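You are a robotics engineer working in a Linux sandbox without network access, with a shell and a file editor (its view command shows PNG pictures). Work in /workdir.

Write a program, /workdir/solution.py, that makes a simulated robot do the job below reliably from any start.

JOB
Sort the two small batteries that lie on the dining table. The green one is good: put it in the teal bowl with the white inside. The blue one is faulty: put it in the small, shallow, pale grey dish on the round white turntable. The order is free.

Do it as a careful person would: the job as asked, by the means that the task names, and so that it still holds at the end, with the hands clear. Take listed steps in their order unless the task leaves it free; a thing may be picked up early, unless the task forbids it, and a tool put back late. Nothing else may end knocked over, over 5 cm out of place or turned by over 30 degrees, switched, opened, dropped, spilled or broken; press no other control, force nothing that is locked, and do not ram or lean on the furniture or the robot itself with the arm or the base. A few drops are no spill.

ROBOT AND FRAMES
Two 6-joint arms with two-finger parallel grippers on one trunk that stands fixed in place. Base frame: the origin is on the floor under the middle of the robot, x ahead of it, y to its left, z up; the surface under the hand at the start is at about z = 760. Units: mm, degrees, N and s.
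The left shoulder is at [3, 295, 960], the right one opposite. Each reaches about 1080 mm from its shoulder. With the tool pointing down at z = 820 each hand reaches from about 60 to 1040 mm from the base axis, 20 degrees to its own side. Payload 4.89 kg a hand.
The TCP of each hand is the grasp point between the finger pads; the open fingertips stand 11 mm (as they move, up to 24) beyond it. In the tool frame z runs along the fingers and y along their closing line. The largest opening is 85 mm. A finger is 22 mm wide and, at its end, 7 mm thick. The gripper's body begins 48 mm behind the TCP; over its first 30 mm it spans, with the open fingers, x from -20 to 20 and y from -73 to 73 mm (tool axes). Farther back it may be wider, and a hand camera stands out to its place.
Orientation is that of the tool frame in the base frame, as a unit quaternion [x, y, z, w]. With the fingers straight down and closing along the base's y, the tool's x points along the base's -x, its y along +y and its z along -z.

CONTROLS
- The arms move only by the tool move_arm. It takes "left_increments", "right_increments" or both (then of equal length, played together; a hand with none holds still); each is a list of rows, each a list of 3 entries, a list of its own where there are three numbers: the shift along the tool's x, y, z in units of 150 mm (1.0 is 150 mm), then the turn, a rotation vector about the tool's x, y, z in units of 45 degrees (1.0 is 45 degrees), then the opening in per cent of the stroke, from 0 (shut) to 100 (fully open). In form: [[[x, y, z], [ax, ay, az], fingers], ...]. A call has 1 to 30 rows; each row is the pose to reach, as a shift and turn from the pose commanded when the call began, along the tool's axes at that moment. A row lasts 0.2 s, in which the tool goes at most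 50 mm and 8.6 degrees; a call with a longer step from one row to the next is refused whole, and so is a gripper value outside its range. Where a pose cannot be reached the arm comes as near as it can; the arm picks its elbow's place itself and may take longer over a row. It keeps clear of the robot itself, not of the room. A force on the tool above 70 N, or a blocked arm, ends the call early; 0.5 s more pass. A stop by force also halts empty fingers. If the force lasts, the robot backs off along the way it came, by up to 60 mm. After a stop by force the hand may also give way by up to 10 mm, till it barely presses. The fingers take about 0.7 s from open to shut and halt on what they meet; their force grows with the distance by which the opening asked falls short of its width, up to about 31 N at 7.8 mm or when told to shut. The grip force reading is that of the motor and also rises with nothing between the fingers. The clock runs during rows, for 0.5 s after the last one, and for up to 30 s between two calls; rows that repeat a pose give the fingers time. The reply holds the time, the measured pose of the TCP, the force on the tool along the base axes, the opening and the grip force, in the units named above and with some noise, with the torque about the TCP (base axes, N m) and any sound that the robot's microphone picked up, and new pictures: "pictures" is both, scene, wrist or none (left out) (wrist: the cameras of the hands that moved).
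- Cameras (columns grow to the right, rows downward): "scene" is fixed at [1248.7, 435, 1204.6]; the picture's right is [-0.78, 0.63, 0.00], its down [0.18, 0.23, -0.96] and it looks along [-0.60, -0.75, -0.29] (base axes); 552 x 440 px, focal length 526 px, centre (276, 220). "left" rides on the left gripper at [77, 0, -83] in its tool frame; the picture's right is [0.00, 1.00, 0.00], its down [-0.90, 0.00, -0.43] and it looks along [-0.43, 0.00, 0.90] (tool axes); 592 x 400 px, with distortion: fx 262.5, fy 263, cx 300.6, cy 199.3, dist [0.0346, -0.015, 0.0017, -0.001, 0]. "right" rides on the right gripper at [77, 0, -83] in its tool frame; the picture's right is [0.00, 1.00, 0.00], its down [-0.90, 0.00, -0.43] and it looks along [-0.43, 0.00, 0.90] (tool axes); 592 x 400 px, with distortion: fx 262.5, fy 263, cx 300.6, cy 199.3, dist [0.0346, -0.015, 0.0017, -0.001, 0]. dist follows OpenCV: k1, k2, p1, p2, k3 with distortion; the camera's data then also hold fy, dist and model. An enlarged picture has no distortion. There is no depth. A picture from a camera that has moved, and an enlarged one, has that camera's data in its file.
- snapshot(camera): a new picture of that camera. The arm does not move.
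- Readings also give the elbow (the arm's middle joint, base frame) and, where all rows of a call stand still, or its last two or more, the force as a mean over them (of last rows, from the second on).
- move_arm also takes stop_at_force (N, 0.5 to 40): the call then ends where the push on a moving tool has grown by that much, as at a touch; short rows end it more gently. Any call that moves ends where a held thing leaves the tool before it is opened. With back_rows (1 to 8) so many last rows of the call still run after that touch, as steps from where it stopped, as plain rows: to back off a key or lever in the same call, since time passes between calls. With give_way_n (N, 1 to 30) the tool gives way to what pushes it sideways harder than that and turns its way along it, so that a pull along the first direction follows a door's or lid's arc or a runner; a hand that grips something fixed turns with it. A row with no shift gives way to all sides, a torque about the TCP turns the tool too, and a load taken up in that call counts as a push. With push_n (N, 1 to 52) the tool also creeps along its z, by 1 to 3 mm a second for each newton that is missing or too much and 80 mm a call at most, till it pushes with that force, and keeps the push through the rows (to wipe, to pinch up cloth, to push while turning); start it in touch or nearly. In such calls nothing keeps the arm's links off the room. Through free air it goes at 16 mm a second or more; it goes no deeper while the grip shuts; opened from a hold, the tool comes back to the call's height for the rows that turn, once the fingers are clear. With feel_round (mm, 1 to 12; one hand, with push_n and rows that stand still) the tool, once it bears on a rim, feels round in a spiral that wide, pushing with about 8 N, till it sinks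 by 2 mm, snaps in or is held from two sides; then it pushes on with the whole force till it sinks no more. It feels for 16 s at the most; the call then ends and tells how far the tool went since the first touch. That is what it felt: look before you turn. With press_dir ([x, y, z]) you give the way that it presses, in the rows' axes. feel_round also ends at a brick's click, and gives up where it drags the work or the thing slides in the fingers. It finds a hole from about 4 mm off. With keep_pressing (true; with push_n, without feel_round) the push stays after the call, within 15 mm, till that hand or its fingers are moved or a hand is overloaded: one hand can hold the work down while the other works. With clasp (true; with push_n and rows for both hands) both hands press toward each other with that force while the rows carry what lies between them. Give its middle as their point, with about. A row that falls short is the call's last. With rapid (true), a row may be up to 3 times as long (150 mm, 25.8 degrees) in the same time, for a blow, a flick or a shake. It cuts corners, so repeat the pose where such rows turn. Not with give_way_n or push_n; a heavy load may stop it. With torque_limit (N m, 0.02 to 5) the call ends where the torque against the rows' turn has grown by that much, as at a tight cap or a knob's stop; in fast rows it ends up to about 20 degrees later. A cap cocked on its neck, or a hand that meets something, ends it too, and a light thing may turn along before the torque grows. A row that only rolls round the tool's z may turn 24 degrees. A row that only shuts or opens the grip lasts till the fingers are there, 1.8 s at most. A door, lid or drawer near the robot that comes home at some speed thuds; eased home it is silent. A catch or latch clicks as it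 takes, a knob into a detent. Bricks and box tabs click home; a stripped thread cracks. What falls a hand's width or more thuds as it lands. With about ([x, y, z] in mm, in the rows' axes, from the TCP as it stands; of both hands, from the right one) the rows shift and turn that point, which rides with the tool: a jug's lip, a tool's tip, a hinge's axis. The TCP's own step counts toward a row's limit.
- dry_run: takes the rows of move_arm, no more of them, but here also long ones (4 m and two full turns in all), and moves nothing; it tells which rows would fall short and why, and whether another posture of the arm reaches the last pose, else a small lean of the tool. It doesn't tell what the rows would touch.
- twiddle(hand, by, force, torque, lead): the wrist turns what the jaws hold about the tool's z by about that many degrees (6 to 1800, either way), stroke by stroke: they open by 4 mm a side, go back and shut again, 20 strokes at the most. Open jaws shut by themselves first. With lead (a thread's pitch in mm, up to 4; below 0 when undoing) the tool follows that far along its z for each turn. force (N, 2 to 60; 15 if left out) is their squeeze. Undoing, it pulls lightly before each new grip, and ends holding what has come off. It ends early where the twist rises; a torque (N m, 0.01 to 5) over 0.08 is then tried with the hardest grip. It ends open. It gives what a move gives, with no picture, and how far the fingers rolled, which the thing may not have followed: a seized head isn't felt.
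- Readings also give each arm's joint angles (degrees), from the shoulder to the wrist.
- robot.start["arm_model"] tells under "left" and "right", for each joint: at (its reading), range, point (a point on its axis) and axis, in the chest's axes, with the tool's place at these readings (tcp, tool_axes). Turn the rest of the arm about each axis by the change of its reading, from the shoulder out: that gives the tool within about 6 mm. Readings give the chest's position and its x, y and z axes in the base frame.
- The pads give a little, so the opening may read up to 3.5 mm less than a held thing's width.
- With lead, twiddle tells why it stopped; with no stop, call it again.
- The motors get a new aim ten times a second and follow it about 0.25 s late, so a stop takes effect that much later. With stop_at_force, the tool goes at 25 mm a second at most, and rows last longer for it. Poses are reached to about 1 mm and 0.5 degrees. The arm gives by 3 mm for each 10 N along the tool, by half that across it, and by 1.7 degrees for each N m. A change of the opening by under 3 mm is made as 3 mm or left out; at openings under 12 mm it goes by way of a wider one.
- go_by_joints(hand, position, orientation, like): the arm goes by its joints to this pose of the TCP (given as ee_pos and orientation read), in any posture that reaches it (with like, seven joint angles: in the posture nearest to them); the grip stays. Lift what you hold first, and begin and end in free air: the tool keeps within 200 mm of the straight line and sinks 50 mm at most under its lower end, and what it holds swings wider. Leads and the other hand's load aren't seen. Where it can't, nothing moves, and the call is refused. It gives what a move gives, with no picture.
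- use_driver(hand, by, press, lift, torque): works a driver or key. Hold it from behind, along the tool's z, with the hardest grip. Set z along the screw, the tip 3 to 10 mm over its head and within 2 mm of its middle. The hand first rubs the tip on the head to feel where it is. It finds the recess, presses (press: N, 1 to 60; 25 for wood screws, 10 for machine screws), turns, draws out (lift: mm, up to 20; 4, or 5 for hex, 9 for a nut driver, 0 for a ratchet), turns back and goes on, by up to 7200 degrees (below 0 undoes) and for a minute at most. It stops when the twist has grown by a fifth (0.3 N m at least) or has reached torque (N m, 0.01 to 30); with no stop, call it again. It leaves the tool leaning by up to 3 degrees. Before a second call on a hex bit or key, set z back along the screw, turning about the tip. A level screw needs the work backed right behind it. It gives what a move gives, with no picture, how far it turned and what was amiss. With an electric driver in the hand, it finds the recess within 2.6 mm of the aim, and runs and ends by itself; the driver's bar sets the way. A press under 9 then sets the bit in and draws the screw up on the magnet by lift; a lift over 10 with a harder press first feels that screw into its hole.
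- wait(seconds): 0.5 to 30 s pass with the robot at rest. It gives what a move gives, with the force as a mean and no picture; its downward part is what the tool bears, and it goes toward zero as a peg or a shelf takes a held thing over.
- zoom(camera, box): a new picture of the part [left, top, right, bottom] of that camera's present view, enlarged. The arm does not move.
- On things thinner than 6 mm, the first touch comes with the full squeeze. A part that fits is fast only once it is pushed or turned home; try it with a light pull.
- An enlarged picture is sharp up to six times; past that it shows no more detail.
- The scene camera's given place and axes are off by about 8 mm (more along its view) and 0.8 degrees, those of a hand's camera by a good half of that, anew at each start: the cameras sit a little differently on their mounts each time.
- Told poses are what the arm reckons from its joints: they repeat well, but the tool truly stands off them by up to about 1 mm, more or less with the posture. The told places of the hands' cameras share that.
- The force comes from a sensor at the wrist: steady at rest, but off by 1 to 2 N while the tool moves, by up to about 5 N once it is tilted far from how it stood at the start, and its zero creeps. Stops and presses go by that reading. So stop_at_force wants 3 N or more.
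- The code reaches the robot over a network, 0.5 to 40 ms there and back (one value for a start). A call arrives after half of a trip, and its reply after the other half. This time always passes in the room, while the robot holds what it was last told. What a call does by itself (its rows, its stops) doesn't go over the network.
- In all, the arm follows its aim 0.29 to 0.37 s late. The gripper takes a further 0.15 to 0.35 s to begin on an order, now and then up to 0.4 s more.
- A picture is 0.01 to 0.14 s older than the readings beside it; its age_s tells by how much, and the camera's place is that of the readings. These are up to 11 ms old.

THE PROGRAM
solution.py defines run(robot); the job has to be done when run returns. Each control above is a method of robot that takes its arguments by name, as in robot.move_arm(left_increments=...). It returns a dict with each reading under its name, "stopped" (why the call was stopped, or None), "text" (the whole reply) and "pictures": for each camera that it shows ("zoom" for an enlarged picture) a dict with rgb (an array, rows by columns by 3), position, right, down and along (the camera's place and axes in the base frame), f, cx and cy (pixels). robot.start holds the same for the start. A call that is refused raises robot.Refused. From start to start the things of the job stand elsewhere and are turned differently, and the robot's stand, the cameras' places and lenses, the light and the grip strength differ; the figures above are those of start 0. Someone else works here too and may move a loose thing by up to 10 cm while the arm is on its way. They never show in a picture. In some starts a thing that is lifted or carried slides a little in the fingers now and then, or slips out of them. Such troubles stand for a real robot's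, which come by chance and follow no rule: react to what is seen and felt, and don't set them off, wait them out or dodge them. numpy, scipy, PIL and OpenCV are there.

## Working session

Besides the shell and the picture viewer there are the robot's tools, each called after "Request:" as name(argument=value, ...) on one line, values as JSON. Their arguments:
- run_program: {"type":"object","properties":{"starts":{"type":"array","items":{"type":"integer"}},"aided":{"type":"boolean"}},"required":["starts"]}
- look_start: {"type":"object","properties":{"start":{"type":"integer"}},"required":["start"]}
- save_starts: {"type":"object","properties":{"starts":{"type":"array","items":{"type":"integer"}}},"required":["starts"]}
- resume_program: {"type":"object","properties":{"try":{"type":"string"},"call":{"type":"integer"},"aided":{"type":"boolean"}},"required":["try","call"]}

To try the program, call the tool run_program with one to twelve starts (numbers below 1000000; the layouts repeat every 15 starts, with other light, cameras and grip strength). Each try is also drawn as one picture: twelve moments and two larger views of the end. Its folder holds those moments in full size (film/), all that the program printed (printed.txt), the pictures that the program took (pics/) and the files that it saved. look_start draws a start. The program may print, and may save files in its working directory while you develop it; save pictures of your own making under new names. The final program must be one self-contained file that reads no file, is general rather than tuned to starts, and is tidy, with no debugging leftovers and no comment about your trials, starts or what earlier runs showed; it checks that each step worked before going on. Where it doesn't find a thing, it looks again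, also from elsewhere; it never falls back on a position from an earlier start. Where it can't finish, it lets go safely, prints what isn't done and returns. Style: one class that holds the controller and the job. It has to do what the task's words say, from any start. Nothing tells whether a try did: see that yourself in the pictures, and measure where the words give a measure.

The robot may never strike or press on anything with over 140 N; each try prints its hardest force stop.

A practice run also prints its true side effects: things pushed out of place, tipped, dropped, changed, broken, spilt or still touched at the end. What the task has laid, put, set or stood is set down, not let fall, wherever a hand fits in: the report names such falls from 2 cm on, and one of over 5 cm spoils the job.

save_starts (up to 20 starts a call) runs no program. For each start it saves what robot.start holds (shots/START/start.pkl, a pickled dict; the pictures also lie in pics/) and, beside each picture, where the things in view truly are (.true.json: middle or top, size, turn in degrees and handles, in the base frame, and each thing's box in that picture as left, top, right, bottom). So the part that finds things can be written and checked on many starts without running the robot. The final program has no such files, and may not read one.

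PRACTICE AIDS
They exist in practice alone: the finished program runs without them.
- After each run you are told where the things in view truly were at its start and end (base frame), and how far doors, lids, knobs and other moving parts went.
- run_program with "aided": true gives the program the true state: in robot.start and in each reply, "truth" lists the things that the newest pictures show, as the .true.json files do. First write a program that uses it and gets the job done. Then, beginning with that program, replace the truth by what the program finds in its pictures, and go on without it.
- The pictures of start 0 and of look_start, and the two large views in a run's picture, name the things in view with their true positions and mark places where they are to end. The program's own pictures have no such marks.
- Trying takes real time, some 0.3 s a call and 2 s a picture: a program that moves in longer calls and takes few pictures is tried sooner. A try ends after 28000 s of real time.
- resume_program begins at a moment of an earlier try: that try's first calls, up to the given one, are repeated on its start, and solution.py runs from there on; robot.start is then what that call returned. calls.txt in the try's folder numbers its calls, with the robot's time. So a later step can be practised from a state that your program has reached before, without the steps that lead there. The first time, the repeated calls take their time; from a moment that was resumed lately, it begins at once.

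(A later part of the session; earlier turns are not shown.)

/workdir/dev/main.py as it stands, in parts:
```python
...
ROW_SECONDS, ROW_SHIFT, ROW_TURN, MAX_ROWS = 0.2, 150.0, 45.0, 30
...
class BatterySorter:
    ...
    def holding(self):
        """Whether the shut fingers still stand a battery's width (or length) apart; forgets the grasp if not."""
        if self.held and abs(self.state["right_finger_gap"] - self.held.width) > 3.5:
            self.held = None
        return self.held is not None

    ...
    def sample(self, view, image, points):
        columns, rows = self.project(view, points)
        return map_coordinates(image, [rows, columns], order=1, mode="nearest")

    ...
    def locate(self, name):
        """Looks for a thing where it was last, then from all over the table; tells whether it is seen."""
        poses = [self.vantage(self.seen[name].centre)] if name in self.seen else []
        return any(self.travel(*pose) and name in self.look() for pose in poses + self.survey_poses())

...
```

View /tmp/m.png

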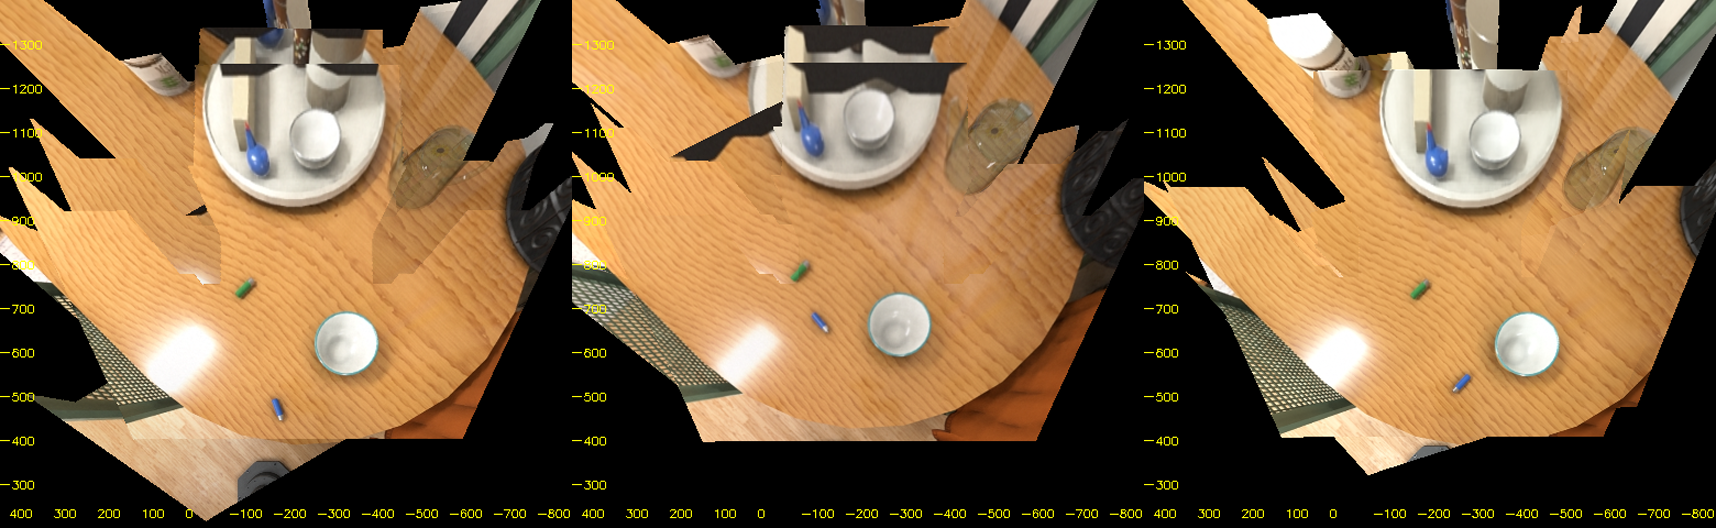

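```bash
cd /workdir && wc dev/main.py && cat -n dev/main.py | sed -n 1,420p
```

```text
  588  3643 31564 dev/main.py
     1	"""Sorts two batteries: the green one into the teal bowl, the blue one into the dish on the turntable.
     2	
     3	The right arm does the work and its hand camera does the looking.
     4	Lengths are in mm and angles in degrees, in the base frame unless said otherwise.
     5	"""
     6	from collections import Counter
     7	from itertools import product
     8	from types import SimpleNamespace
     9	
    10	import cv2
    11	import numpy as np
    12	from scipy.ndimage import map_coordinates
    13	from scipy.signal import fftconvolve
    14	from scipy.spatial.transform import Rotation
    15	
    16	UP = np.array([0.0, 0.0, 1.0])
    17	TABLE_Z = 760.0
    18	TRAVEL_Z = TABLE_Z + 140        # at this TCP height the hand and its load pass over the tableware
    19	GOALS = {"blue": "dish", "green": "bowl"}
    20	
    21	BATTERY_LENGTH, BATTERY_RADIUS, CAP_LENGTH = 49.0, 6.8, 10.0
    22	
    23	# Round things: radius and height of the edge that is looked for, and their outline as
    24	# (radius, height) pairs; floor is the height on which a battery rests in or on them.
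    25	ROUND_THINGS = {
    26	    "turntable": SimpleNamespace(radius=190, edge=25, floor=34, outline=((190, 20), (190, 32), (188, 44))),
    27	    "bowl": SimpleNamespace(radius=58.5, edge=61, floor=4, outline=((44, 16), (54, 32), (59, 46), (62, 61))),
    28	    "dish": SimpleNamespace(radius=49.5, edge=63, floor=38, outline=((37, 46), (45, 56), (50, 66))),
    29	}
    30	
    31	REACH = 1080.0
    32	STROKE = 85.0
    33	PAD_HALF_WIDTH = 11.0
    34	BODY_BOX = ((-56, -38, -160), (97, 38, -78))     # the palm and the camera, tool frame
    35	# Ways to grip a battery: by its ends or not, opening, distance from its middle, cost.
    36	GRIPS = ((False, 38, 0, 0), (False, 28, 0, 12), (False, 38, 16, 24), (False, 38, -16, 24),
    37	         (False, 28, 20, 42), (False, 28, -20, 42), (True, 68, 0, 40))
    38	ROW_SECONDS, ROW_SHIFT, ROW_TURN, MAX_ROWS = 0.2, 150.0, 45.0, 30
    39	
    40	# Poses from which the camera surveys the table: x, y, height over the table, lean.
    41	VIEWPOINTS = ((560, -220, 330, 0), (720, -200, 290, 0), (850, -240, 250, 15), (460, -150, 290, 0),
    42	              (620, -370, 330, 0), (700, -40, 330, 0), (810, -360, 290, 10), (830, -90, 290, 15))
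    43	
    44	
    45	class BatterySorter:
    46	    """Finds, picks and sets down the batteries, and checks each step by sight and touch."""
    47	
    48	    def __init__(self, robot):
    49	        self.robot = robot
    50	        self.state = robot.start
    51	        self.opening = STROKE               # the right gripper's commanded gap
    52	        self.camera_shift = np.zeros(3)     # the hand camera's mounting error, tool frame
    53	        self.white = np.ones(3)             # the hand camera's colour cast
    54	        self.seen = {}                      # the latest sighting of each thing
    55	        self.spots = {}                     # where on the table each battery was first seen
    56	        self.misses = Counter()             # how often each battery was missed with each opening
    57	        self.held = None                    # the grasp by which a battery is held
    58	        model = robot.start["arm_model"]["right"]
    59	        self.arm_base = np.add(robot.start["chest position"], model["point"][0])
    60	
    61	    # ---------------------------------------------------------------- geometry
    62	
    63	    @staticmethod
    64	    def heading(yaw):
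    65	        return np.array([np.cos(np.radians(yaw)), np.sin(np.radians(yaw)), 0.0])
    66	
    67	    @staticmethod
    68	    def distance(a, b):
    69	        """The level distance between two points."""
    70	        return np.hypot(a[0] - b[0], a[1] - b[1])
    71	
    72	    @staticmethod
    73	    def attitude(yaw, lean=0.0):
    74	        """Fingers down and closing across the heading yaw, their tips leaning toward it by lean."""
    75	        return Rotation.from_euler("ZY", [yaw, 180 - lean], degrees=True)
    76	
    77	    def bearing(self, point):
    78	        """The heading of a point as seen from the right arm's base."""
    79	        return np.degrees(np.arctan2(point[1] - self.arm_base[1], point[0] - self.arm_base[0]))
    80	
    81	    @staticmethod
    82	    def fingertip(gap):
    83	        """How far the fingertips stand beyond the TCP; they swing on an arc as they close."""
    84	        return np.sqrt(57.0 ** 2 - ((gap - 13) / 2) ** 2) - 32.7
    85	
    86	    @staticmethod
    87	    def grip_point(lean):
    88	        """Where the middle of a battery that is taken with this lean lies in the tool frame."""
    89	        return np.array([lean / 5, 0.0, 18.0])
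    90	
    91	    def finger_boxes(self, gap):
    92	        """Both fingers with their links, as (low corner, high corner) boxes in the tool frame."""
    93	        tip, y = self.fingertip(gap), gap / 2
    94	        boxes = np.array([((-11, y, tip - 8), (11, y + 7, tip)),
    95	                          ((-11, y, tip - 40), (11, y + 14, tip - 8)),
    96	                          ((-14, y, tip - 55), (14, y + 32, tip - 40)),
    97	                          ((-20, 0.6 * y, tip - 75), (20, 0.6 * y + 46, tip - 55)),
    98	                          ((-20, 0, -78), (20, max(67, y + 32), tip - 75))])
    99	        return np.concatenate([boxes, np.sort(boxes * (1, -1, 1), axis=1)])
   100	
   101	    # ---------------------------------------------------------------- motion
   102	
   103	    def pose(self, hand="right"):
   104	        return (np.array(self.state[f"{hand}_ee_pos"]),
   105	                Rotation.from_quat(self.state[f"{hand}_orientation"]))
   106	
   107	    def row(self, position, attitude, hand="right", share=1.0):
   108	        """The row that takes a hand a share of the way from its present pose to another."""
   109	        here, facing = self.pose(hand)
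   110	        shift = facing.inv().apply(position - here) / ROW_SHIFT
   111	        turn = (facing.inv() * attitude).as_rotvec(degrees=True) / ROW_TURN
   112	        gap = self.opening if hand == "right" else STROKE
   113	        return [(share * shift).tolist(), (share * turn).tolist(), 100 * gap / STROKE]
   114	
   115	    def move(self, position, attitude=None, speed=160.0, hand="right", **options):
   116	        """Goes in a straight line; tells whether the hand arrived without being stopped."""
   117	        position = np.asarray(position, float)
   118	        attitude = self.pose(hand)[1] if attitude is None else attitude
   119	        for _ in range(10):
   120	            here, facing = self.pose(hand)
   121	            count = int(np.ceil(max(np.linalg.norm(position - here) / (speed * ROW_SECONDS),
   122	                                    np.degrees((facing.inv() * attitude).magnitude()) / 7.5, 1)))
   123	            shares = np.minimum(np.arange(1, count + 2) / count, 1.0)[:MAX_ROWS]
   124	            rows = [self.row(position, attitude, hand, share) for share in shares]
   125	            self.state = self.robot.move_arm(**{f"{hand}_increments": rows}, **options)
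   126	            if self.state["stopped"] or count <= MAX_ROWS:
   127	                break
   128	        return not self.state["stopped"] and np.linalg.norm(self.pose(hand)[0] - position) < 6
   129	
   130	    def rise(self, z=TRAVEL_Z):
   131	        x, y, height = self.pose()[0]
   132	        return height > z - 3 or self.move((x, y, z), speed=90)
   133	
   134	    def travel(self, position, attitude):
   135	        """Goes to a pose by way of the travel height, feeling its way where it comes down below it."""
   136	        x, y, z = position
   137	        return (self.rise() and self.move((x, y, max(z, TRAVEL_Z)), attitude)
   138	                and (z >= TRAVEL_Z or self.move(position, attitude, speed=25, stop_at_force=5)))
   139	
   140	    def touch_down(self, plan, tolerance):
   141	        """Lowers the hand till it touches; tells whether it did so within a tolerance of the planned height."""
   142	        if self.move(plan.position + 8 * plan.way, plan.attitude, speed=22, stop_at_force=4):
   143	            self.move(plan.position - 15 * plan.way, plan.attitude, speed=9, stop_at_force=3)
   144	        return bool(self.state["stopped"]) and self.pose()[0][2] - plan.position[2] < tolerance
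   145	
   146	    def set_gap(self, gap):
   147	        self.opening = gap
   148	        self.state = self.robot.move_arm(right_increments=[[[0, 0, 0], [0, 0, 0], 100 * gap / STROKE]])
   149	
   150	    def holding(self):
   151	        """Whether the shut fingers still stand a battery's width (or length) apart; forgets the grasp if not."""
   152	        if self.held and abs(self.state["right_finger_gap"] - self.held.width) > 3.5:
   153	            self.held = None
   154	        return self.held is not None
   155	
   156	    def in_reach(self, position, attitude):
   157	        """Whether the hand gets to a pose and to the travel height over it, with some stretch to spare."""
   158	        spare = 8 * self.heading(self.bearing(position))
   159	        over = np.array([position[0], position[1], TRAVEL_Z])
   160	        rows = [self.row(point + spare, attitude) for point in (over, position)]
   161	        return "every row is in reach" in self.robot.dry_run(right_increments=rows)["text"]
   162	
   163	    def park_left_arm(self):
   164	        """Takes the idle hand up and to its own side, out of the right arm's way."""
   165	        x, y, z = self.pose("left")[0]
   166	        height = max(z, TABLE_Z + 460)
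   167	        return self.move((x, y, height), hand="left") and self.move((480, 330, height), hand="left")
   168	
   169	    # ---------------------------------------------------------------- the camera
   170	
   171	    def picture(self):
   172	        """A new picture, with its colour measures and a mask of what the hand leaves in view."""
   173	        view = SimpleNamespace(**self.robot.snapshot(camera="right")["pictures"]["right"])
   174	        tcp, facing = self.pose()
   175	        view.position = view.position + facing.apply(self.camera_shift)
   176	        view.axes = np.array([view.right, view.down, view.along])
   177	        red, green, blue = cv2.split(cv2.GaussianBlur(np.float32(view.rgb / self.white), (0, 0), 0.7) + 8)
   178	        top = np.maximum(np.maximum(red, green), blue)
   179	        view.tint = {"green": (green - np.maximum(red, blue)) / top,
   180	                     "blue": (blue - np.maximum(red, green)) / top,
   181	                     "teal": (np.minimum(green, blue) - red - 0.3 * abs(green - blue)) / top}
   182	        view.chroma = 1 - np.minimum(np.minimum(red, green), blue) / top
   183	        view.light = np.log(top)
   184	        hidden = np.zeros(top.shape, np.uint8)
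   185	        for box in self.finger_boxes(self.state["right_finger_gap"]):
   186	            corners = tcp + facing.apply(list(product(*box.T)))
   187	            outline = cv2.convexHull(np.int32(self.project(view, corners, distort=False)).T.copy())
   188	            cv2.fillConvexPoly(hidden, outline, 1)
   189	        hidden[[0, -1]] = hidden[:, [0, -1]] = 1
   190	        view.clear = np.float32(cv2.dilate(hidden, np.ones((7, 7))) == 0)
   191	        return view
   192	
   193	    @staticmethod
   194	    def project(view, points, distort=True):
   195	        """The columns and rows at which points appear."""
   196	        x, y, depth = np.moveaxis((points - view.position) @ view.axes.T, -1, 0)
   197	        x, y = x / np.maximum(depth, 1), y / np.maximum(depth, 1)
   198	        if distort:
   199	            k1, k2, p1, p2, k3 = view.dist
   200	            r2 = np.minimum(x * x + y * y, 2.5)
   201	            gain = 1 + r2 * (k1 + r2 * (k2 + r2 * k3)) + 2 * (p1 * y + p2 * x).clip(-0.1, 0.1)
   202	            x, y = x * gain + p2 * r2, y * gain + p1 * r2
   203	        return view.cx + view.f * x, view.cy + view.fy * y
   204	
   205	    @staticmethod
   206	    def unproject(view, pixels, z):
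   207	        """The points at height z that the pixels (column, row) show."""
   208	        matrix = np.array([[view.f, 0, view.cx], [0, view.fy, view.cy], [0, 0, 1]])
   209	        flat = cv2.undistortPoints(np.float64(pixels).reshape(-1, 1, 2), matrix, view.dist)[:, 0]
   210	        rays = np.column_stack([flat, np.ones(len(flat))]) @ view.axes
   211	        return view.position + rays * (z - view.position[2]) / np.minimum(rays[:, 2:], -0.05)
   212	
   213	    def sample(self, view, image, points):
   214	        columns, rows = self.project(view, points)
   215	        return map_coordinates(image, [rows, columns], order=1, mode="nearest")
   216	
   217	    def calibrate_camera(self):
   218	        """Finds the camera's mounting error from where the dark finger pads show against the table,
   219	        and its colour cast from their grey edges; tells whether the pads were made out."""
   220	        view = self.picture()
   221	        tcp, facing = self.pose()
   222	        gap = self.state["right_finger_gap"]
   223	        y, z = gap / 2, self.fingertip(gap) - 2.5
   224	
   225	        def on_both_pads(start, end):
   226	            line = np.linspace(start, end, 8)
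   227	            return np.concatenate([line, line * (1, -1, 1)])
   228	
   229	        edges = (((11, y + 1, z), (11, y + 6, z), (0, 0, 1)),
   230	                 ((9, y, z), (-9, y, z), (0, 0, 1.5)),
   231	                 ((-11, y, z - 3), (-11, y, z - 25), (-1.5, 0, 0)))
   232	        points = np.concatenate([on_both_pads(start, end) for start, end, _ in edges])
   233	        outward = np.repeat([normal for _, _, normal in edges], 16, axis=0)
   234	        shifts = np.array(list(product(range(-11, 12), repeat=3)), float)
   235	        origins = tcp - facing.apply(shifts)
   236	        outside, inside = (self.sample(view, view.light, origins[:, None] + facing.apply(points + sign * outward))
   237	                           for sign in (1, -1))
   238	        contrast = (outside - inside).clip(-1, 1).mean(axis=1)
   239	        best = contrast.argmax()
   240	        if contrast[best] < 0.25:
   241	            return False
   242	        grey = origins[best] + facing.apply(on_both_pads((11, y + 3.5, z - 3), (11, y + 3.5, z - 25)))
   243	        white = np.median([self.sample(view, np.float32(layer), grey) for layer in cv2.split(view.rgb)], axis=1)
   244	        self.camera_shift = shifts[best]
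   245	        self.white = (white / white.mean()).clip(0.75, 1.25) ** 0.6     # the rest is light off the wood
   246	        return True
   247	
   248	    # ---------------------------------------------------------------- finding things
   249	
   250	    def find_round(self, view, name):
   251	        """Finds a round thing by the share of its rim that shows as a circular edge in a map from above."""
   252	        shape = ROUND_THINGS[name]
   253	        cell = shape.radius / 36
   254	        x, y = np.mgrid[300:1400:cell, -750:250:cell]
   255	        columns, rows = np.float32(self.project(view, np.dstack([x, y, np.full_like(x, TABLE_Z + shape.edge)])))
   256	
   257	        def mapped(image):
   258	            return cv2.remap(np.float32(image), columns, rows, cv2.INTER_LINEAR)
   259	
   260	        grey, clear = mapped(view.chroma < 0.3), mapped(view.clear)
   261	        level = mapped({"turntable": view.chroma, "bowl": view.tint["teal"], "dish": view.light}[name])
   262	        level = cv2.GaussianBlur(level, (0, 0), 0.7)
   263	        along_x, along_y = np.gradient(level)
   264	        slope = along_x + 1j * along_y
   265	        if name == "turntable":     # white against wood
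   266	            strength = abs(slope) / 0.05
   267	        elif name == "bowl":        # a teal band
   268	            strength = abs(slope) / 0.04 * cv2.dilate(np.uint8(level > 0.06), np.ones((5, 5)))
   269	        else:                       # a thin dark line on white
   270	            depth = cv2.morphologyEx(level, cv2.MORPH_BLACKHAT, cv2.getStructuringElement(cv2.MORPH_ELLIPSE, (7, 7)))
   271	            strength = cv2.dilate(depth, np.ones((3, 3))) / 0.04 * grey
   272	        across = cv2.GaussianBlur(np.dstack([(slope ** 2).real, (slope ** 2).imag]), (0, 0), 1.0) @ (1, 1j)
   273	        edges = np.exp(1j * np.angle(across)) * np.minimum(strength, 1) * clear
   274	
   275	        offset = np.add.outer(np.arange(-42, 43), 1j * np.arange(-42, 43))
   276	        ring = np.exp(-0.5 * ((abs(offset) - 36) / 1.3) ** 2)
   277	        ring /= ring.sum()
   278	        votes = fftconvolve(edges, ring * np.exp(-2j * np.angle(offset)), "same").real
   279	        score = votes / np.maximum(fftconvolve(clear, ring, "same"), 0.5)
   280	        disc = np.float32(abs(offset) < 32)
   281	        pale = fftconvolve(clear * grey, disc, "same") / np.maximum(fftconvolve(clear, disc, "same"), 200)
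   282	        score[pale < 0.6] = 0
   283	        if name == "dish":
   284	            score[self.distance((x, y), self.seen["turntable"].centre) > 165] = 0
   285	        elif name == "bowl":
   286	            score[self.distance((x, y), self.arm_base) > REACH] = 0
   287	        best = np.unravel_index(score.argmax(), score.shape)
   288	        self.dbg = score, best
   289	        if score[best] < 0.55:
   290	            return None
   291	        return SimpleNamespace(centre=np.array([x[best], y[best], TABLE_Z + shape.floor + BATTERY_RADIUS]))
   292	
   293	    def support(self, view, pixel):
   294	        """On what a battery that shows at a pixel lies, and the height of its axis there."""
   295	        for name in ("bowl", "dish", "turntable"):
   296	            if name in self.seen:
   297	                shape, centre = ROUND_THINGS[name], self.seen[name].centre
   298	                levels = (centre[2], TABLE_Z + shape.edge)
   299	                if all(self.distance(self.unproject(view, pixel, z)[0], centre) < shape.radius for z in levels):
   300	                    return name, centre[2]
   301	        return "table", TABLE_Z + BATTERY_RADIUS
   302	
   303	    def find_battery(self, view, colour, whole=True):
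   304	        """Finds the patch of a colour that has a battery's size and shape (and is wholly in view)."""
   305	        tint = view.tint[colour]
   306	        found = []
   307	        for threshold in (0.15, 0.3, 0.08):
   308	            mask = cv2.morphologyEx(np.uint8(tint > threshold), cv2.MORPH_CLOSE, np.ones((3, 3)))
   309	            for outline in cv2.findContours(mask, cv2.RETR_EXTERNAL, cv2.CHAIN_APPROX_NONE)[0]:
   310	                if cv2.contourArea(outline) < 30:
   311	                    continue
   312	                patch = cv2.drawContours(np.zeros_like(mask), [outline], 0, 1, cv2.FILLED)
   313	                border = cv2.dilate(patch, np.ones((7, 7))) > cv2.dilate(patch, np.ones((3, 3)))
   314	                if np.median(tint[patch > 0]) < max(threshold + 0.06, np.median(tint[border]) + 0.15):
   315	                    continue
   316	                if whole and view.clear[border].mean() < 0.95:
   317	                    continue
   318	                battery = self.measure_battery(view, outline[:, 0])
   319	                if battery:
   320	                    found.append(battery)
   321	            if found:
   322	                break
   323	        return min(found, key=lambda battery: battery.misfit, default=None)
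   324	
   325	    def measure_battery(self, view, outline):
   326	        """The pose of the battery whose coloured sleeve has this outline, or None if it can't be one."""
   327	        support, z = self.support(view, outline.mean(axis=0))
   328	        points = np.float32(self.unproject(view, outline, z)[:, :2])
   329	        moments = cv2.moments(points)
   330	        yaw = np.degrees(np.arctan2(2 * moments["mu11"], moments["mu20"] - moments["mu02"])) / 2
   331	        axis, side = self.heading(yaw), self.heading(yaw + 90)
   332	        centre = np.array([moments["m10"] / moments["m00"], moments["m01"] / moments["m00"], z])
   333	        length = np.ptp(points @ axis[:2])
   334	        width = moments["m00"] / length
   335	        slant = (centre - view.position) / (view.position[2] - z)
   336	        sleeve = BATTERY_LENGTH - CAP_LENGTH + 1.2 * BATTERY_RADIUS * abs(slant @ axis)
   337	        girth = 1.8 * BATTERY_RADIUS * np.hypot(1, slant @ side)
   338	        misfit = max(abs(length / sleeve - 1), 0.7 * abs(width / girth - 1))
   339	        if misfit > 0.27 or self.distance(centre, self.arm_base) > REACH:
   340	            return None
   341	        # The metal cap lies beyond the sleeve's greyer end.
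   342	        cap = np.array([(length / 2 + a) * axis + b * side for a in (2, 4, 6) for b in (-3, 0, 3)])
   343	        greyer = self.sample(view, view.chroma, centre - cap).mean() - self.sample(view, view.chroma, centre + cap).mean()
   344	        if abs(greyer) > 0.1:
   345	            centre += np.sign(greyer) * axis * CAP_LENGTH / 2
   346	        centre -= axis * (slant @ axis) * BATTERY_RADIUS / 2    # a slanting view shows the top, not the axis
   347	        return SimpleNamespace(centre=centre, yaw=yaw, support=support, misfit=misfit)
   348	
   349	    def look(self, whole=True):
   350	        """Takes a picture, notes where things are in it, and returns the names of those it shows."""
   351	        view = self.picture()
   352	        names = set()
   353	        for name in (*ROUND_THINGS, *GOALS):
   354	            if name in GOALS:
   355	                thing = self.find_battery(view, name, whole)
   356	            elif name == "turntable" and name in self.seen or name == "dish" and "turntable" not in self.seen:
   357	                continue
   358	            else:
   359	                thing = self.find_round(view, name)
   360	            if thing:
   361	                names.add(name)
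   362	                self.seen[name] = thing
   363	                if name in GOALS and thing.support == "table":
   364	                    self.spots.setdefault(name, thing.centre)
   365	        return names
   366	
   367	    def vantage(self, point):
   368	        """A pose from which the camera sees a point and a hand's width all round it."""
   369	        yaw, distance = self.bearing(point), self.distance(point, self.arm_base)
   370	        x, y, _ = self.arm_base + min(distance, 880) * self.heading(yaw)
   371	        return (x, y, TABLE_Z + 220), self.attitude(yaw, np.clip((distance - 800) / 10, 0, 20))
   372	
   373	    def survey_poses(self):
   374	        return [((x, y, TABLE_Z + height), self.attitude(0, lean)) for x, y, height, lean in VIEWPOINTS]
   375	
   376	    def locate(self, name):
   377	        """Looks for a thing where it was last, then from all over the table; tells whether it is seen."""
   378	        poses = [self.vantage(self.seen[name].centre)] if name in self.seen else []
   379	        return any(self.travel(*pose) and name in self.look() for pose in poses + self.survey_poses())
   380	
   381	    # ---------------------------------------------------------------- planning
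   382	
   383	    def obstacles(self, colour, support):
   384	        """Points on the things that the hand has to keep off while it handles a battery on a support."""
   385	        points = [np.zeros((1, 3))]
   386	        for name, thing in self.seen.items():
   387	            if name in ROUND_THINGS:
   388	                rings = list(ROUND_THINGS[name].outline)
   389	                if name != support and (name, support) != ("turntable", "dish"):
   390	                    rim, top = rings[-1]        # the hand has no business inside: cover it over
   391	                    rings += [(rim - inset, top) for inset in range(8, 48, 8)]
   392	                for radius, height in rings:
   393	                    angles = np.arange(0, 2 * np.pi, 4 / radius)
   394	                    points.append(np.column_stack([thing.centre[0] + radius * np.cos(angles),
   395	                                                   thing.centre[1] + radius * np.sin(angles),
   396	                                                   np.full_like(angles, TABLE_Z + height)]))
   397	            elif name != colour:
   398	                points.append([thing.centre + a * self.heading(thing.yaw) + b * self.heading(thing.yaw + 90)
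   399	                               for a in np.linspace(-25, 25, 11) for b in (-6, 6)])
   400	        return np.concatenate(points)
   401	
   402	    def clearance(self, plan, points):
   403	        """The least distance between the points and the hand on its way in and out; negative on overlap."""
   404	        boxes = np.concatenate([self.finger_boxes(plan.gap), self.finger_boxes(plan.width), [BODY_BOX]])
   405	        near = points[np.linalg.norm(points - plan.position, axis=1) < 180]
   406	        local = plan.attitude.inv().apply(np.concatenate([near - plan.position - back * plan.way
   407	                                                          for back in (0, 12, 24, 40)]))[:, None]
   408	        outside = np.maximum(boxes[:, 0] - local, local - boxes[:, 1])
   409	        return (np.linalg.norm(outside.clip(0), axis=2) + outside.max(axis=2).clip(max=0)).min(initial=100)
   410	
   411	    def choose(self, plans, points):
   412	        """Of the plans that have room and are within reach, the one that costs least, tightness counted."""
   413	        for plan in plans:
   414	            plan.room = self.clearance(plan, points)
   415	        plans.sort(key=lambda plan: plan.cost + 8 * max(0, 6 - plan.room))
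   416	        return next((plan for plan in plans if plan.room > -4 and self.in_reach(plan.position, plan.attitude)), None)
   417	
   418	    def reaching_lean(self, point):
   419	        """The least outward lean (up to 24) with which the hand gets a battery to a point."""
   420	        for lean in range(0, 24, 4):
```

```bash
cd /workdir && cat -n dev/main.py | sed -n 420,900p
```

```text
   420	        for lean in range(0, 24, 4):
   421	            attitude = self.attitude(self.bearing(point), lean)
   422	            if self.in_reach(point - attitude.apply(self.grip_point(lean)), attitude):
   423	                return lean
   424	        return 24
   425	
   426	    def plan_grasp(self, colour):
   427	        """How to take a battery: by its sides, leaning as the hand will have to at the goal, so that it
   428	        comes down level there; where there is no room for that, with another lean or by its ends."""
   429	        battery = self.seen[colour]
   430	        bearing = self.bearing(battery.centre)
   431	        wanted = self.reaching_lean(self.seen[GOALS[colour]].centre)
   432	        plans = []
   433	        for (by_ends, gap, along, cost), lean, flip in product(GRIPS, {wanted, *range(-36, 37, 12)}, (0, 180)):
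   434	            twist = (battery.yaw + 90 * by_ends + flip - bearing + 180) % 360 - 180
   435	            if abs(twist) > 145:
   436	                continue
   437	            attitude = self.attitude(bearing + twist, lean)
   438	            grip = self.grip_point(lean) + attitude.inv().apply(along * self.heading(battery.yaw))
   439	            position = battery.centre - attitude.apply(grip)
   440	            lowest = attitude.apply((np.sign(lean) * PAD_HALF_WIDTH, 0, self.fingertip(gap)))[2]
   441	            position[2] = battery.centre[2] - BATTERY_RADIUS - lowest
   442	            cost += abs(lean if by_ends else lean - wanted) + abs(twist) / 20 + 10 * self.misses[colour, gap]
   443	            plans.append(SimpleNamespace(
   444	                position=position, attitude=attitude, way=-attitude.apply(UP), standoff=60 + abs(lean) / 2,
   445	                gap=gap, width=BATTERY_LENGTH if by_ends else 2 * BATTERY_RADIUS,
   446	                by_ends=by_ends, grip=grip, lean=lean, cost=cost))
   447	        return self.choose(plans, self.obstacles(colour, battery.support))
   448	
   449	    def plan_release(self, colour, support, centre, standoff):
   450	        """How to set the held battery down at a point, as nearly level as the arm's reach allows."""
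   451	        held = self.held
   452	        plans = []
   453	        for lean, twist in product(range(-24, 49, 4), (0, 45, -45, 90, -90)):
   454	            yaw = self.bearing(centre) + twist
   455	            attitude = self.attitude(yaw, lean)
   456	            tilt = 0 if held.by_ends else lean - held.lean
   457	            # A tilted battery touches with one end, which has to land near the middle or the dish would tip.
   458	            offset = np.sin(np.radians(tilt)) * BATTERY_LENGTH * 0.43 * (np.sign(tilt) * UP + self.heading(yaw))
   459	            position = centre + offset - attitude.apply(held.grip)
   460	            plans.append(SimpleNamespace(
   461	                position=position, attitude=attitude, way=UP, standoff=standoff, gap=held.width + 12,
   462	                width=held.width, cost=abs(tilt) + abs(lean) / 2 + abs(twist) / 2))
   463	        return self.choose(plans, self.obstacles(colour, support))
   464	
   465	    # ---------------------------------------------------------------- the job
   466	
   467	    def shifted(self, name, before, tolerance):
   468	        """Whether the latest sighting of a thing differs from an earlier one."""
   469	        now = self.seen[name]
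   470	        turn = abs((now.yaw - before.yaw + 90) % 180 - 90) if name in GOALS else 0
   471	        return self.distance(now.centre, before.centre) > tolerance or turn > 2 * tolerance
   472	
   473	    def close_in(self, name, make_plan):
   474	        """Brings the hand close over a thing, following it if it gets moved; returns the plan or None."""
   475	        for _ in range(4):
   476	            before, plan = self.seen[name], make_plan()
   477	            if plan is None:
   478	                return None
   479	            if self.held is None:
   480	                self.opening = plan.gap
   481	            if not self.travel(plan.position + plan.standoff * plan.way, plan.attitude) or name not in self.look():
   482	                return None
   483	            if not self.shifted(name, before, 6):
   484	                plan.position += self.seen[name].centre - before.centre
   485	                self.move(plan.position + plan.standoff * plan.way, plan.attitude)
   486	                return plan
   487	        return None
   488	
   489	    def pick(self, colour):
   490	        """Grasps a battery and lifts it; tells whether it is in the hand."""
   491	        grasp = self.close_in(colour, lambda: self.plan_grasp(colour))
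   492	        if grasp is None:
   493	            return False
   494	        before = self.seen[colour]
   495	        if self.touch_down(grasp, 6):
   496	            swing = self.fingertip(grasp.width) - self.fingertip(grasp.gap)
   497	            self.move(self.pose()[0] + (swing + 0.5) * UP)
   498	            self.look(whole=False)
   499	            if not self.shifted(colour, before, 8):
   500	                self.held = grasp
   501	                self.set_gap(0)
   502	                if not self.holding():
   503	                    self.set_gap(grasp.gap)
   504	        self.move(grasp.position + grasp.standoff * grasp.way, speed=60)
   505	        return self.holding()
   506	
   507	    def set_down(self, plan, goal=None):
   508	        """Lowers the held battery till it touches, and lets go if that is where it should be."""
   509	        before = self.seen.get(goal)
   510	        arrived = self.touch_down(plan, 14) and self.holding()
   511	        if arrived and goal:
   512	            arrived = goal in self.look() and not self.shifted(goal, before, 15)
   513	        if arrived:
   514	            self.set_gap(plan.gap)
   515	            self.held = None
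   516	        self.move(plan.position + plan.standoff * plan.way, speed=60)
   517	        return arrived
   518	
   519	    def set_aside(self, colour):
   520	        """Lays the held battery on the freest of the spots where a battery lay at first."""
   521	        points = self.obstacles(colour, "table")
   522	        for spot in sorted(self.spots.values(), key=lambda spot: -self.distance(points.T, spot).min()):
   523	            plan = self.holding() and self.plan_release(colour, "table", spot, 50)
   524	            if plan and self.travel(plan.position + plan.standoff * plan.way, plan.attitude):
   525	                self.set_down(plan)
   526	
   527	    def deliver(self, colour):
   528	        """Carries the held battery to its goal and sets it down there, or else back on the table."""
   529	        goal = GOALS[colour]
   530	        depth = ROUND_THINGS[goal].edge - ROUND_THINGS[goal].floor
   531	        for attempt in range(3):
   532	            if not self.holding() or self.held.by_ends or attempt and not self.locate(goal):
   533	                break
   534	            plan = self.close_in(goal, lambda: self.plan_release(colour, goal, self.seen[goal].centre, depth + 15))
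   535	            if plan and self.holding():
   536	                self.set_down(plan, goal)
   537	        self.set_aside(colour)
   538	        self.seen[colour].centre = self.pose()[0]       # the search for it begins under the hand
   539	
   540	    def sort(self, colour):
   541	        """Gets one battery into its goal; tells whether it has been seen lying there."""
   542	        goal = GOALS[colour]
   543	        if goal not in self.seen and not self.locate(goal):
   544	            return False
   545	        for _ in range(8):
   546	            if self.holding() or not self.locate(colour):
   547	                return False
   548	            if self.seen[colour].support == goal:
   549	                return True
   550	            if self.pick(colour):
   551	                self.deliver(colour)
   552	            else:
   553	                self.misses[colour, self.opening] += 1
   554	        return False
   555	
   556	    def prepare(self):
   557	        """Clears the idle arm away, calibrates the camera and takes a first look at the table."""
   558	        if not self.park_left_arm():
   559	            print("The left arm stopped short of its parking place.")
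   560	        if not any(self.travel(*pose) and self.calibrate_camera() for pose in self.survey_poses()):
   561	            print("The finger pads could not be made out: the camera is used as it is given.")
   562	        self.look()
   563	
   564	    def withdraw(self):
   565	        """Lowers a battery that is still held till it touches, lets go, and lifts the hand clear."""
   566	        if self.holding():
   567	            x, y, _ = self.pose()[0]
   568	            self.move((x, y, TABLE_Z), speed=15, stop_at_force=3)
   569	            self.set_gap(self.held.width + 12)
   570	        self.rise()
   571	
   572	    def run(self):
   573	        """Sorts both batteries, then goes over both once more to see that they are where they belong."""
   574	        done = dict.fromkeys(GOALS, False)
   575	        try:
   576	            self.prepare()
   577	            for colour in (*GOALS, *GOALS):
   578	                done[colour] = self.sort(colour)
   579	        except self.robot.Refused as refusal:
   580	            print(f"The robot refused a call: {refusal}")
   581	        self.withdraw()
   582	        for colour, goal in GOALS.items():
   583	            print(f"Done: the {colour} battery is in the {goal}." if done[colour] else
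   584	                  f"Not done: the {colour} battery was not seen in the {goal}.")
   585	
   586	
   587	def run(robot):
   588	    BatterySorter(robot).run()
```

```bash
cd /workdir && cp dev/main.py dev/main_pre_tidy.py && python - <<'EOF'
import re
p='dev/main.py'
s=open(p).read()
s=s.replace("        self.dbg = score, best\n","")
s=s.replace("""        greyer = self.sample(view, view.chroma, centre - cap).mean() - self.sample(view, view.chroma, centre + cap).mean()
""","""        greyer = np.mean(self.sample(view, view.chroma, centre - cap) - self.sample(view, view.chroma, centre + cap))
""")
s=s.replace("        for _ in range(8):\n            if self.holding() or not self.locate(colour):","        for _ in range(MAX_PICKS):\n            if self.holding() or not self.locate(colour):")
s=s.replace("""ROW_SECONDS, ROW_SHIFT""","""MAX_PICKS = 10                  # for one battery in one round of the job
ROW_SECONDS, ROW_SHIFT""",1)
open(p,'w').write(s)
EOF
awk 'length>120{print FILENAME": "FNR": "length}' dev/main.py; python -m pyflakes dev/main.py 2>&1 | head; diff dev/main_pre_tidy.py dev/main.py; cat dev/hook.py; cat dev/summ.py; cat dev/main.py dev/hook.py > solution.py; python -c "import solution"
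```

```text
python3.13: No module named pyflakes
37a38
> MAX_PICKS = 10                  # for one battery in one round of the job
288d288
<         self.dbg = score, best
343c343
<         greyer = self.sample(view, view.chroma, centre - cap).mean() - self.sample(view, view.chroma, centre + cap).mean()
---
>         greyer = np.mean(self.sample(view, view.chroma, centre - cap) - self.sample(view, view.chroma, centre + cap))
545c545
<         for _ in range(8):
---
>         for _ in range(MAX_PICKS):


# ======== development hook
import pickle as _pk
class _Spy:
    def __init__(s,robot):
        s._r=robot; s.start=robot.start; s.Refused=robot.Refused; s.log=[]; s.f=open('trace.txt','w'); s.st=robot.start; s.owner=None; s.n=0
    def w(s,*a): print(*a,file=s.f); s.f.flush()
    def tr(s,r):
        return ' '.join('%s%s/%d/%d'%(t['name'][:2],[int(c) for c in t['centre']],t['yaw'],t['tilt']) for t in r.get('truth',[]) if t['name'] in('rechargeable battery','bowl','trinket dish'))
    def chain(s):
        import sys
        f=sys._getframe(2); out=[]
        while f and f.f_code.co_name!='run':
            if not f.f_code.co_name.startswith('<'): out.append(f.f_code.co_name)
            f=f.f_back
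        return '.'.join(n for n in out[::-1] if n not in('sort','move','look','picture','spy_look'))
    def move_arm(s,**k):
        r=s._r.move_arm(**k); s.st=r; s.n+=1
        s.w(s.n,'%.1f'%r['clock'],s.chain(),r['right_ee_pos'],'gap',r['right_finger_gap'],'F',r['right_contact_force'],(r['stopped'] or '')[:110].replace('the force on the tool changed by as much as was asked; the commanded pose now lies on the row','TOUCH'), r.get('sound',''), '|'.join(l for l in r['text'].split('\n') if 'sound' in l or 'heard' in l))
        return r
    def dry_run(s,**k): s.n+=1; return s._r.dry_run(**k)
    def wait(s,**k): s.n+=1; s.st=s._r.wait(**k); s.w(s.n,'wait'); return s.st
    def snapshot(s,camera):
        r=s._r.snapshot(camera=camera); s.n+=1; s.last=r
        s.log.append(dict(tag=s.chain(),n=s.n,pic=r['pictures'][camera],truth=r.get('truth',[]),st={k:v for k,v in s.st.items() if k not in('pictures','text','truth')}))
        return r
class _Dev(BatterySorter):
    def look(s,*a,**k):
        names=BatterySorter.look(s,*a,**k)
        s.robot.w('    look',len(s.robot.log)-1,' '.join('%s%s%s'%(n,np.round(s.seen[n].centre).astype(int).tolist(),'/%d/%s'%(s.seen[n].yaw,s.seen[n].support) if n in GOALS else '') for n in sorted(names)),'|| TRUE',s.robot.tr(s.robot.last))
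        return names
    def choose(s,plans,colour):
        p=BatterySorter.choose(s,plans,colour)
        s.robot.w('    plan',p and (np.round(p.position).tolist(),np.round(p.attitude.as_euler('ZYX',degrees=True)).tolist(),p.gap,round(float(p.room),1)))
        return p
def run(robot):
    spy=_Spy(robot); job=_Dev(spy)
    try: job.run()
    finally:
        spy.w('cal',job.camera_shift,job.white); _pk.dump(spy.log,open('log.pkl','wb'))
import sys,re,glob
for d in sorted(sum([glob.glob(a) for a in sys.argv[1:]],[])):
    T=open(d+'/trace.txt').read().split('\n'); out=[]; last=''
    for l in T:
        if l.startswith('    look'):
            m=l.split('||')[0].split()[2:]
            names=''.join(w[:2].upper() if w[:2] in('gr','bl') else w[0] for w in m if re.match('[a-z]',w))
            out.append('%s:%s'%(last,names or '-'))
        elif l.startswith('    plan'):
            m=re.search(r'\], \[(.*?)\], (.*?), (.*?)\)',l)
            out.append('P(%d,%s,%s)'%(float(m[1].split(',')[1]),m[2],m[3]) if m else 'P(None)')
        elif l and l[0].isdigit():
            w=l.split(); last={'locate':'L','pick':'p','deliver':'d','prepare':'i'}.get(w[2].split('.')[0],w[2]) if len(w)>2 else 'w'
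            if 'left the tool' in l: out.append('**SLIP %s %s**'%(w[2],''.join(w[3:6])))
            elif 'stopped' in l and 'touch_down' not in l: out.append('**STOP %s**'%l[:150])
            if 'heard' in l: out.append(l[l.index('heard'):])
    print(d[5:],' '.join(out),'\n')
```

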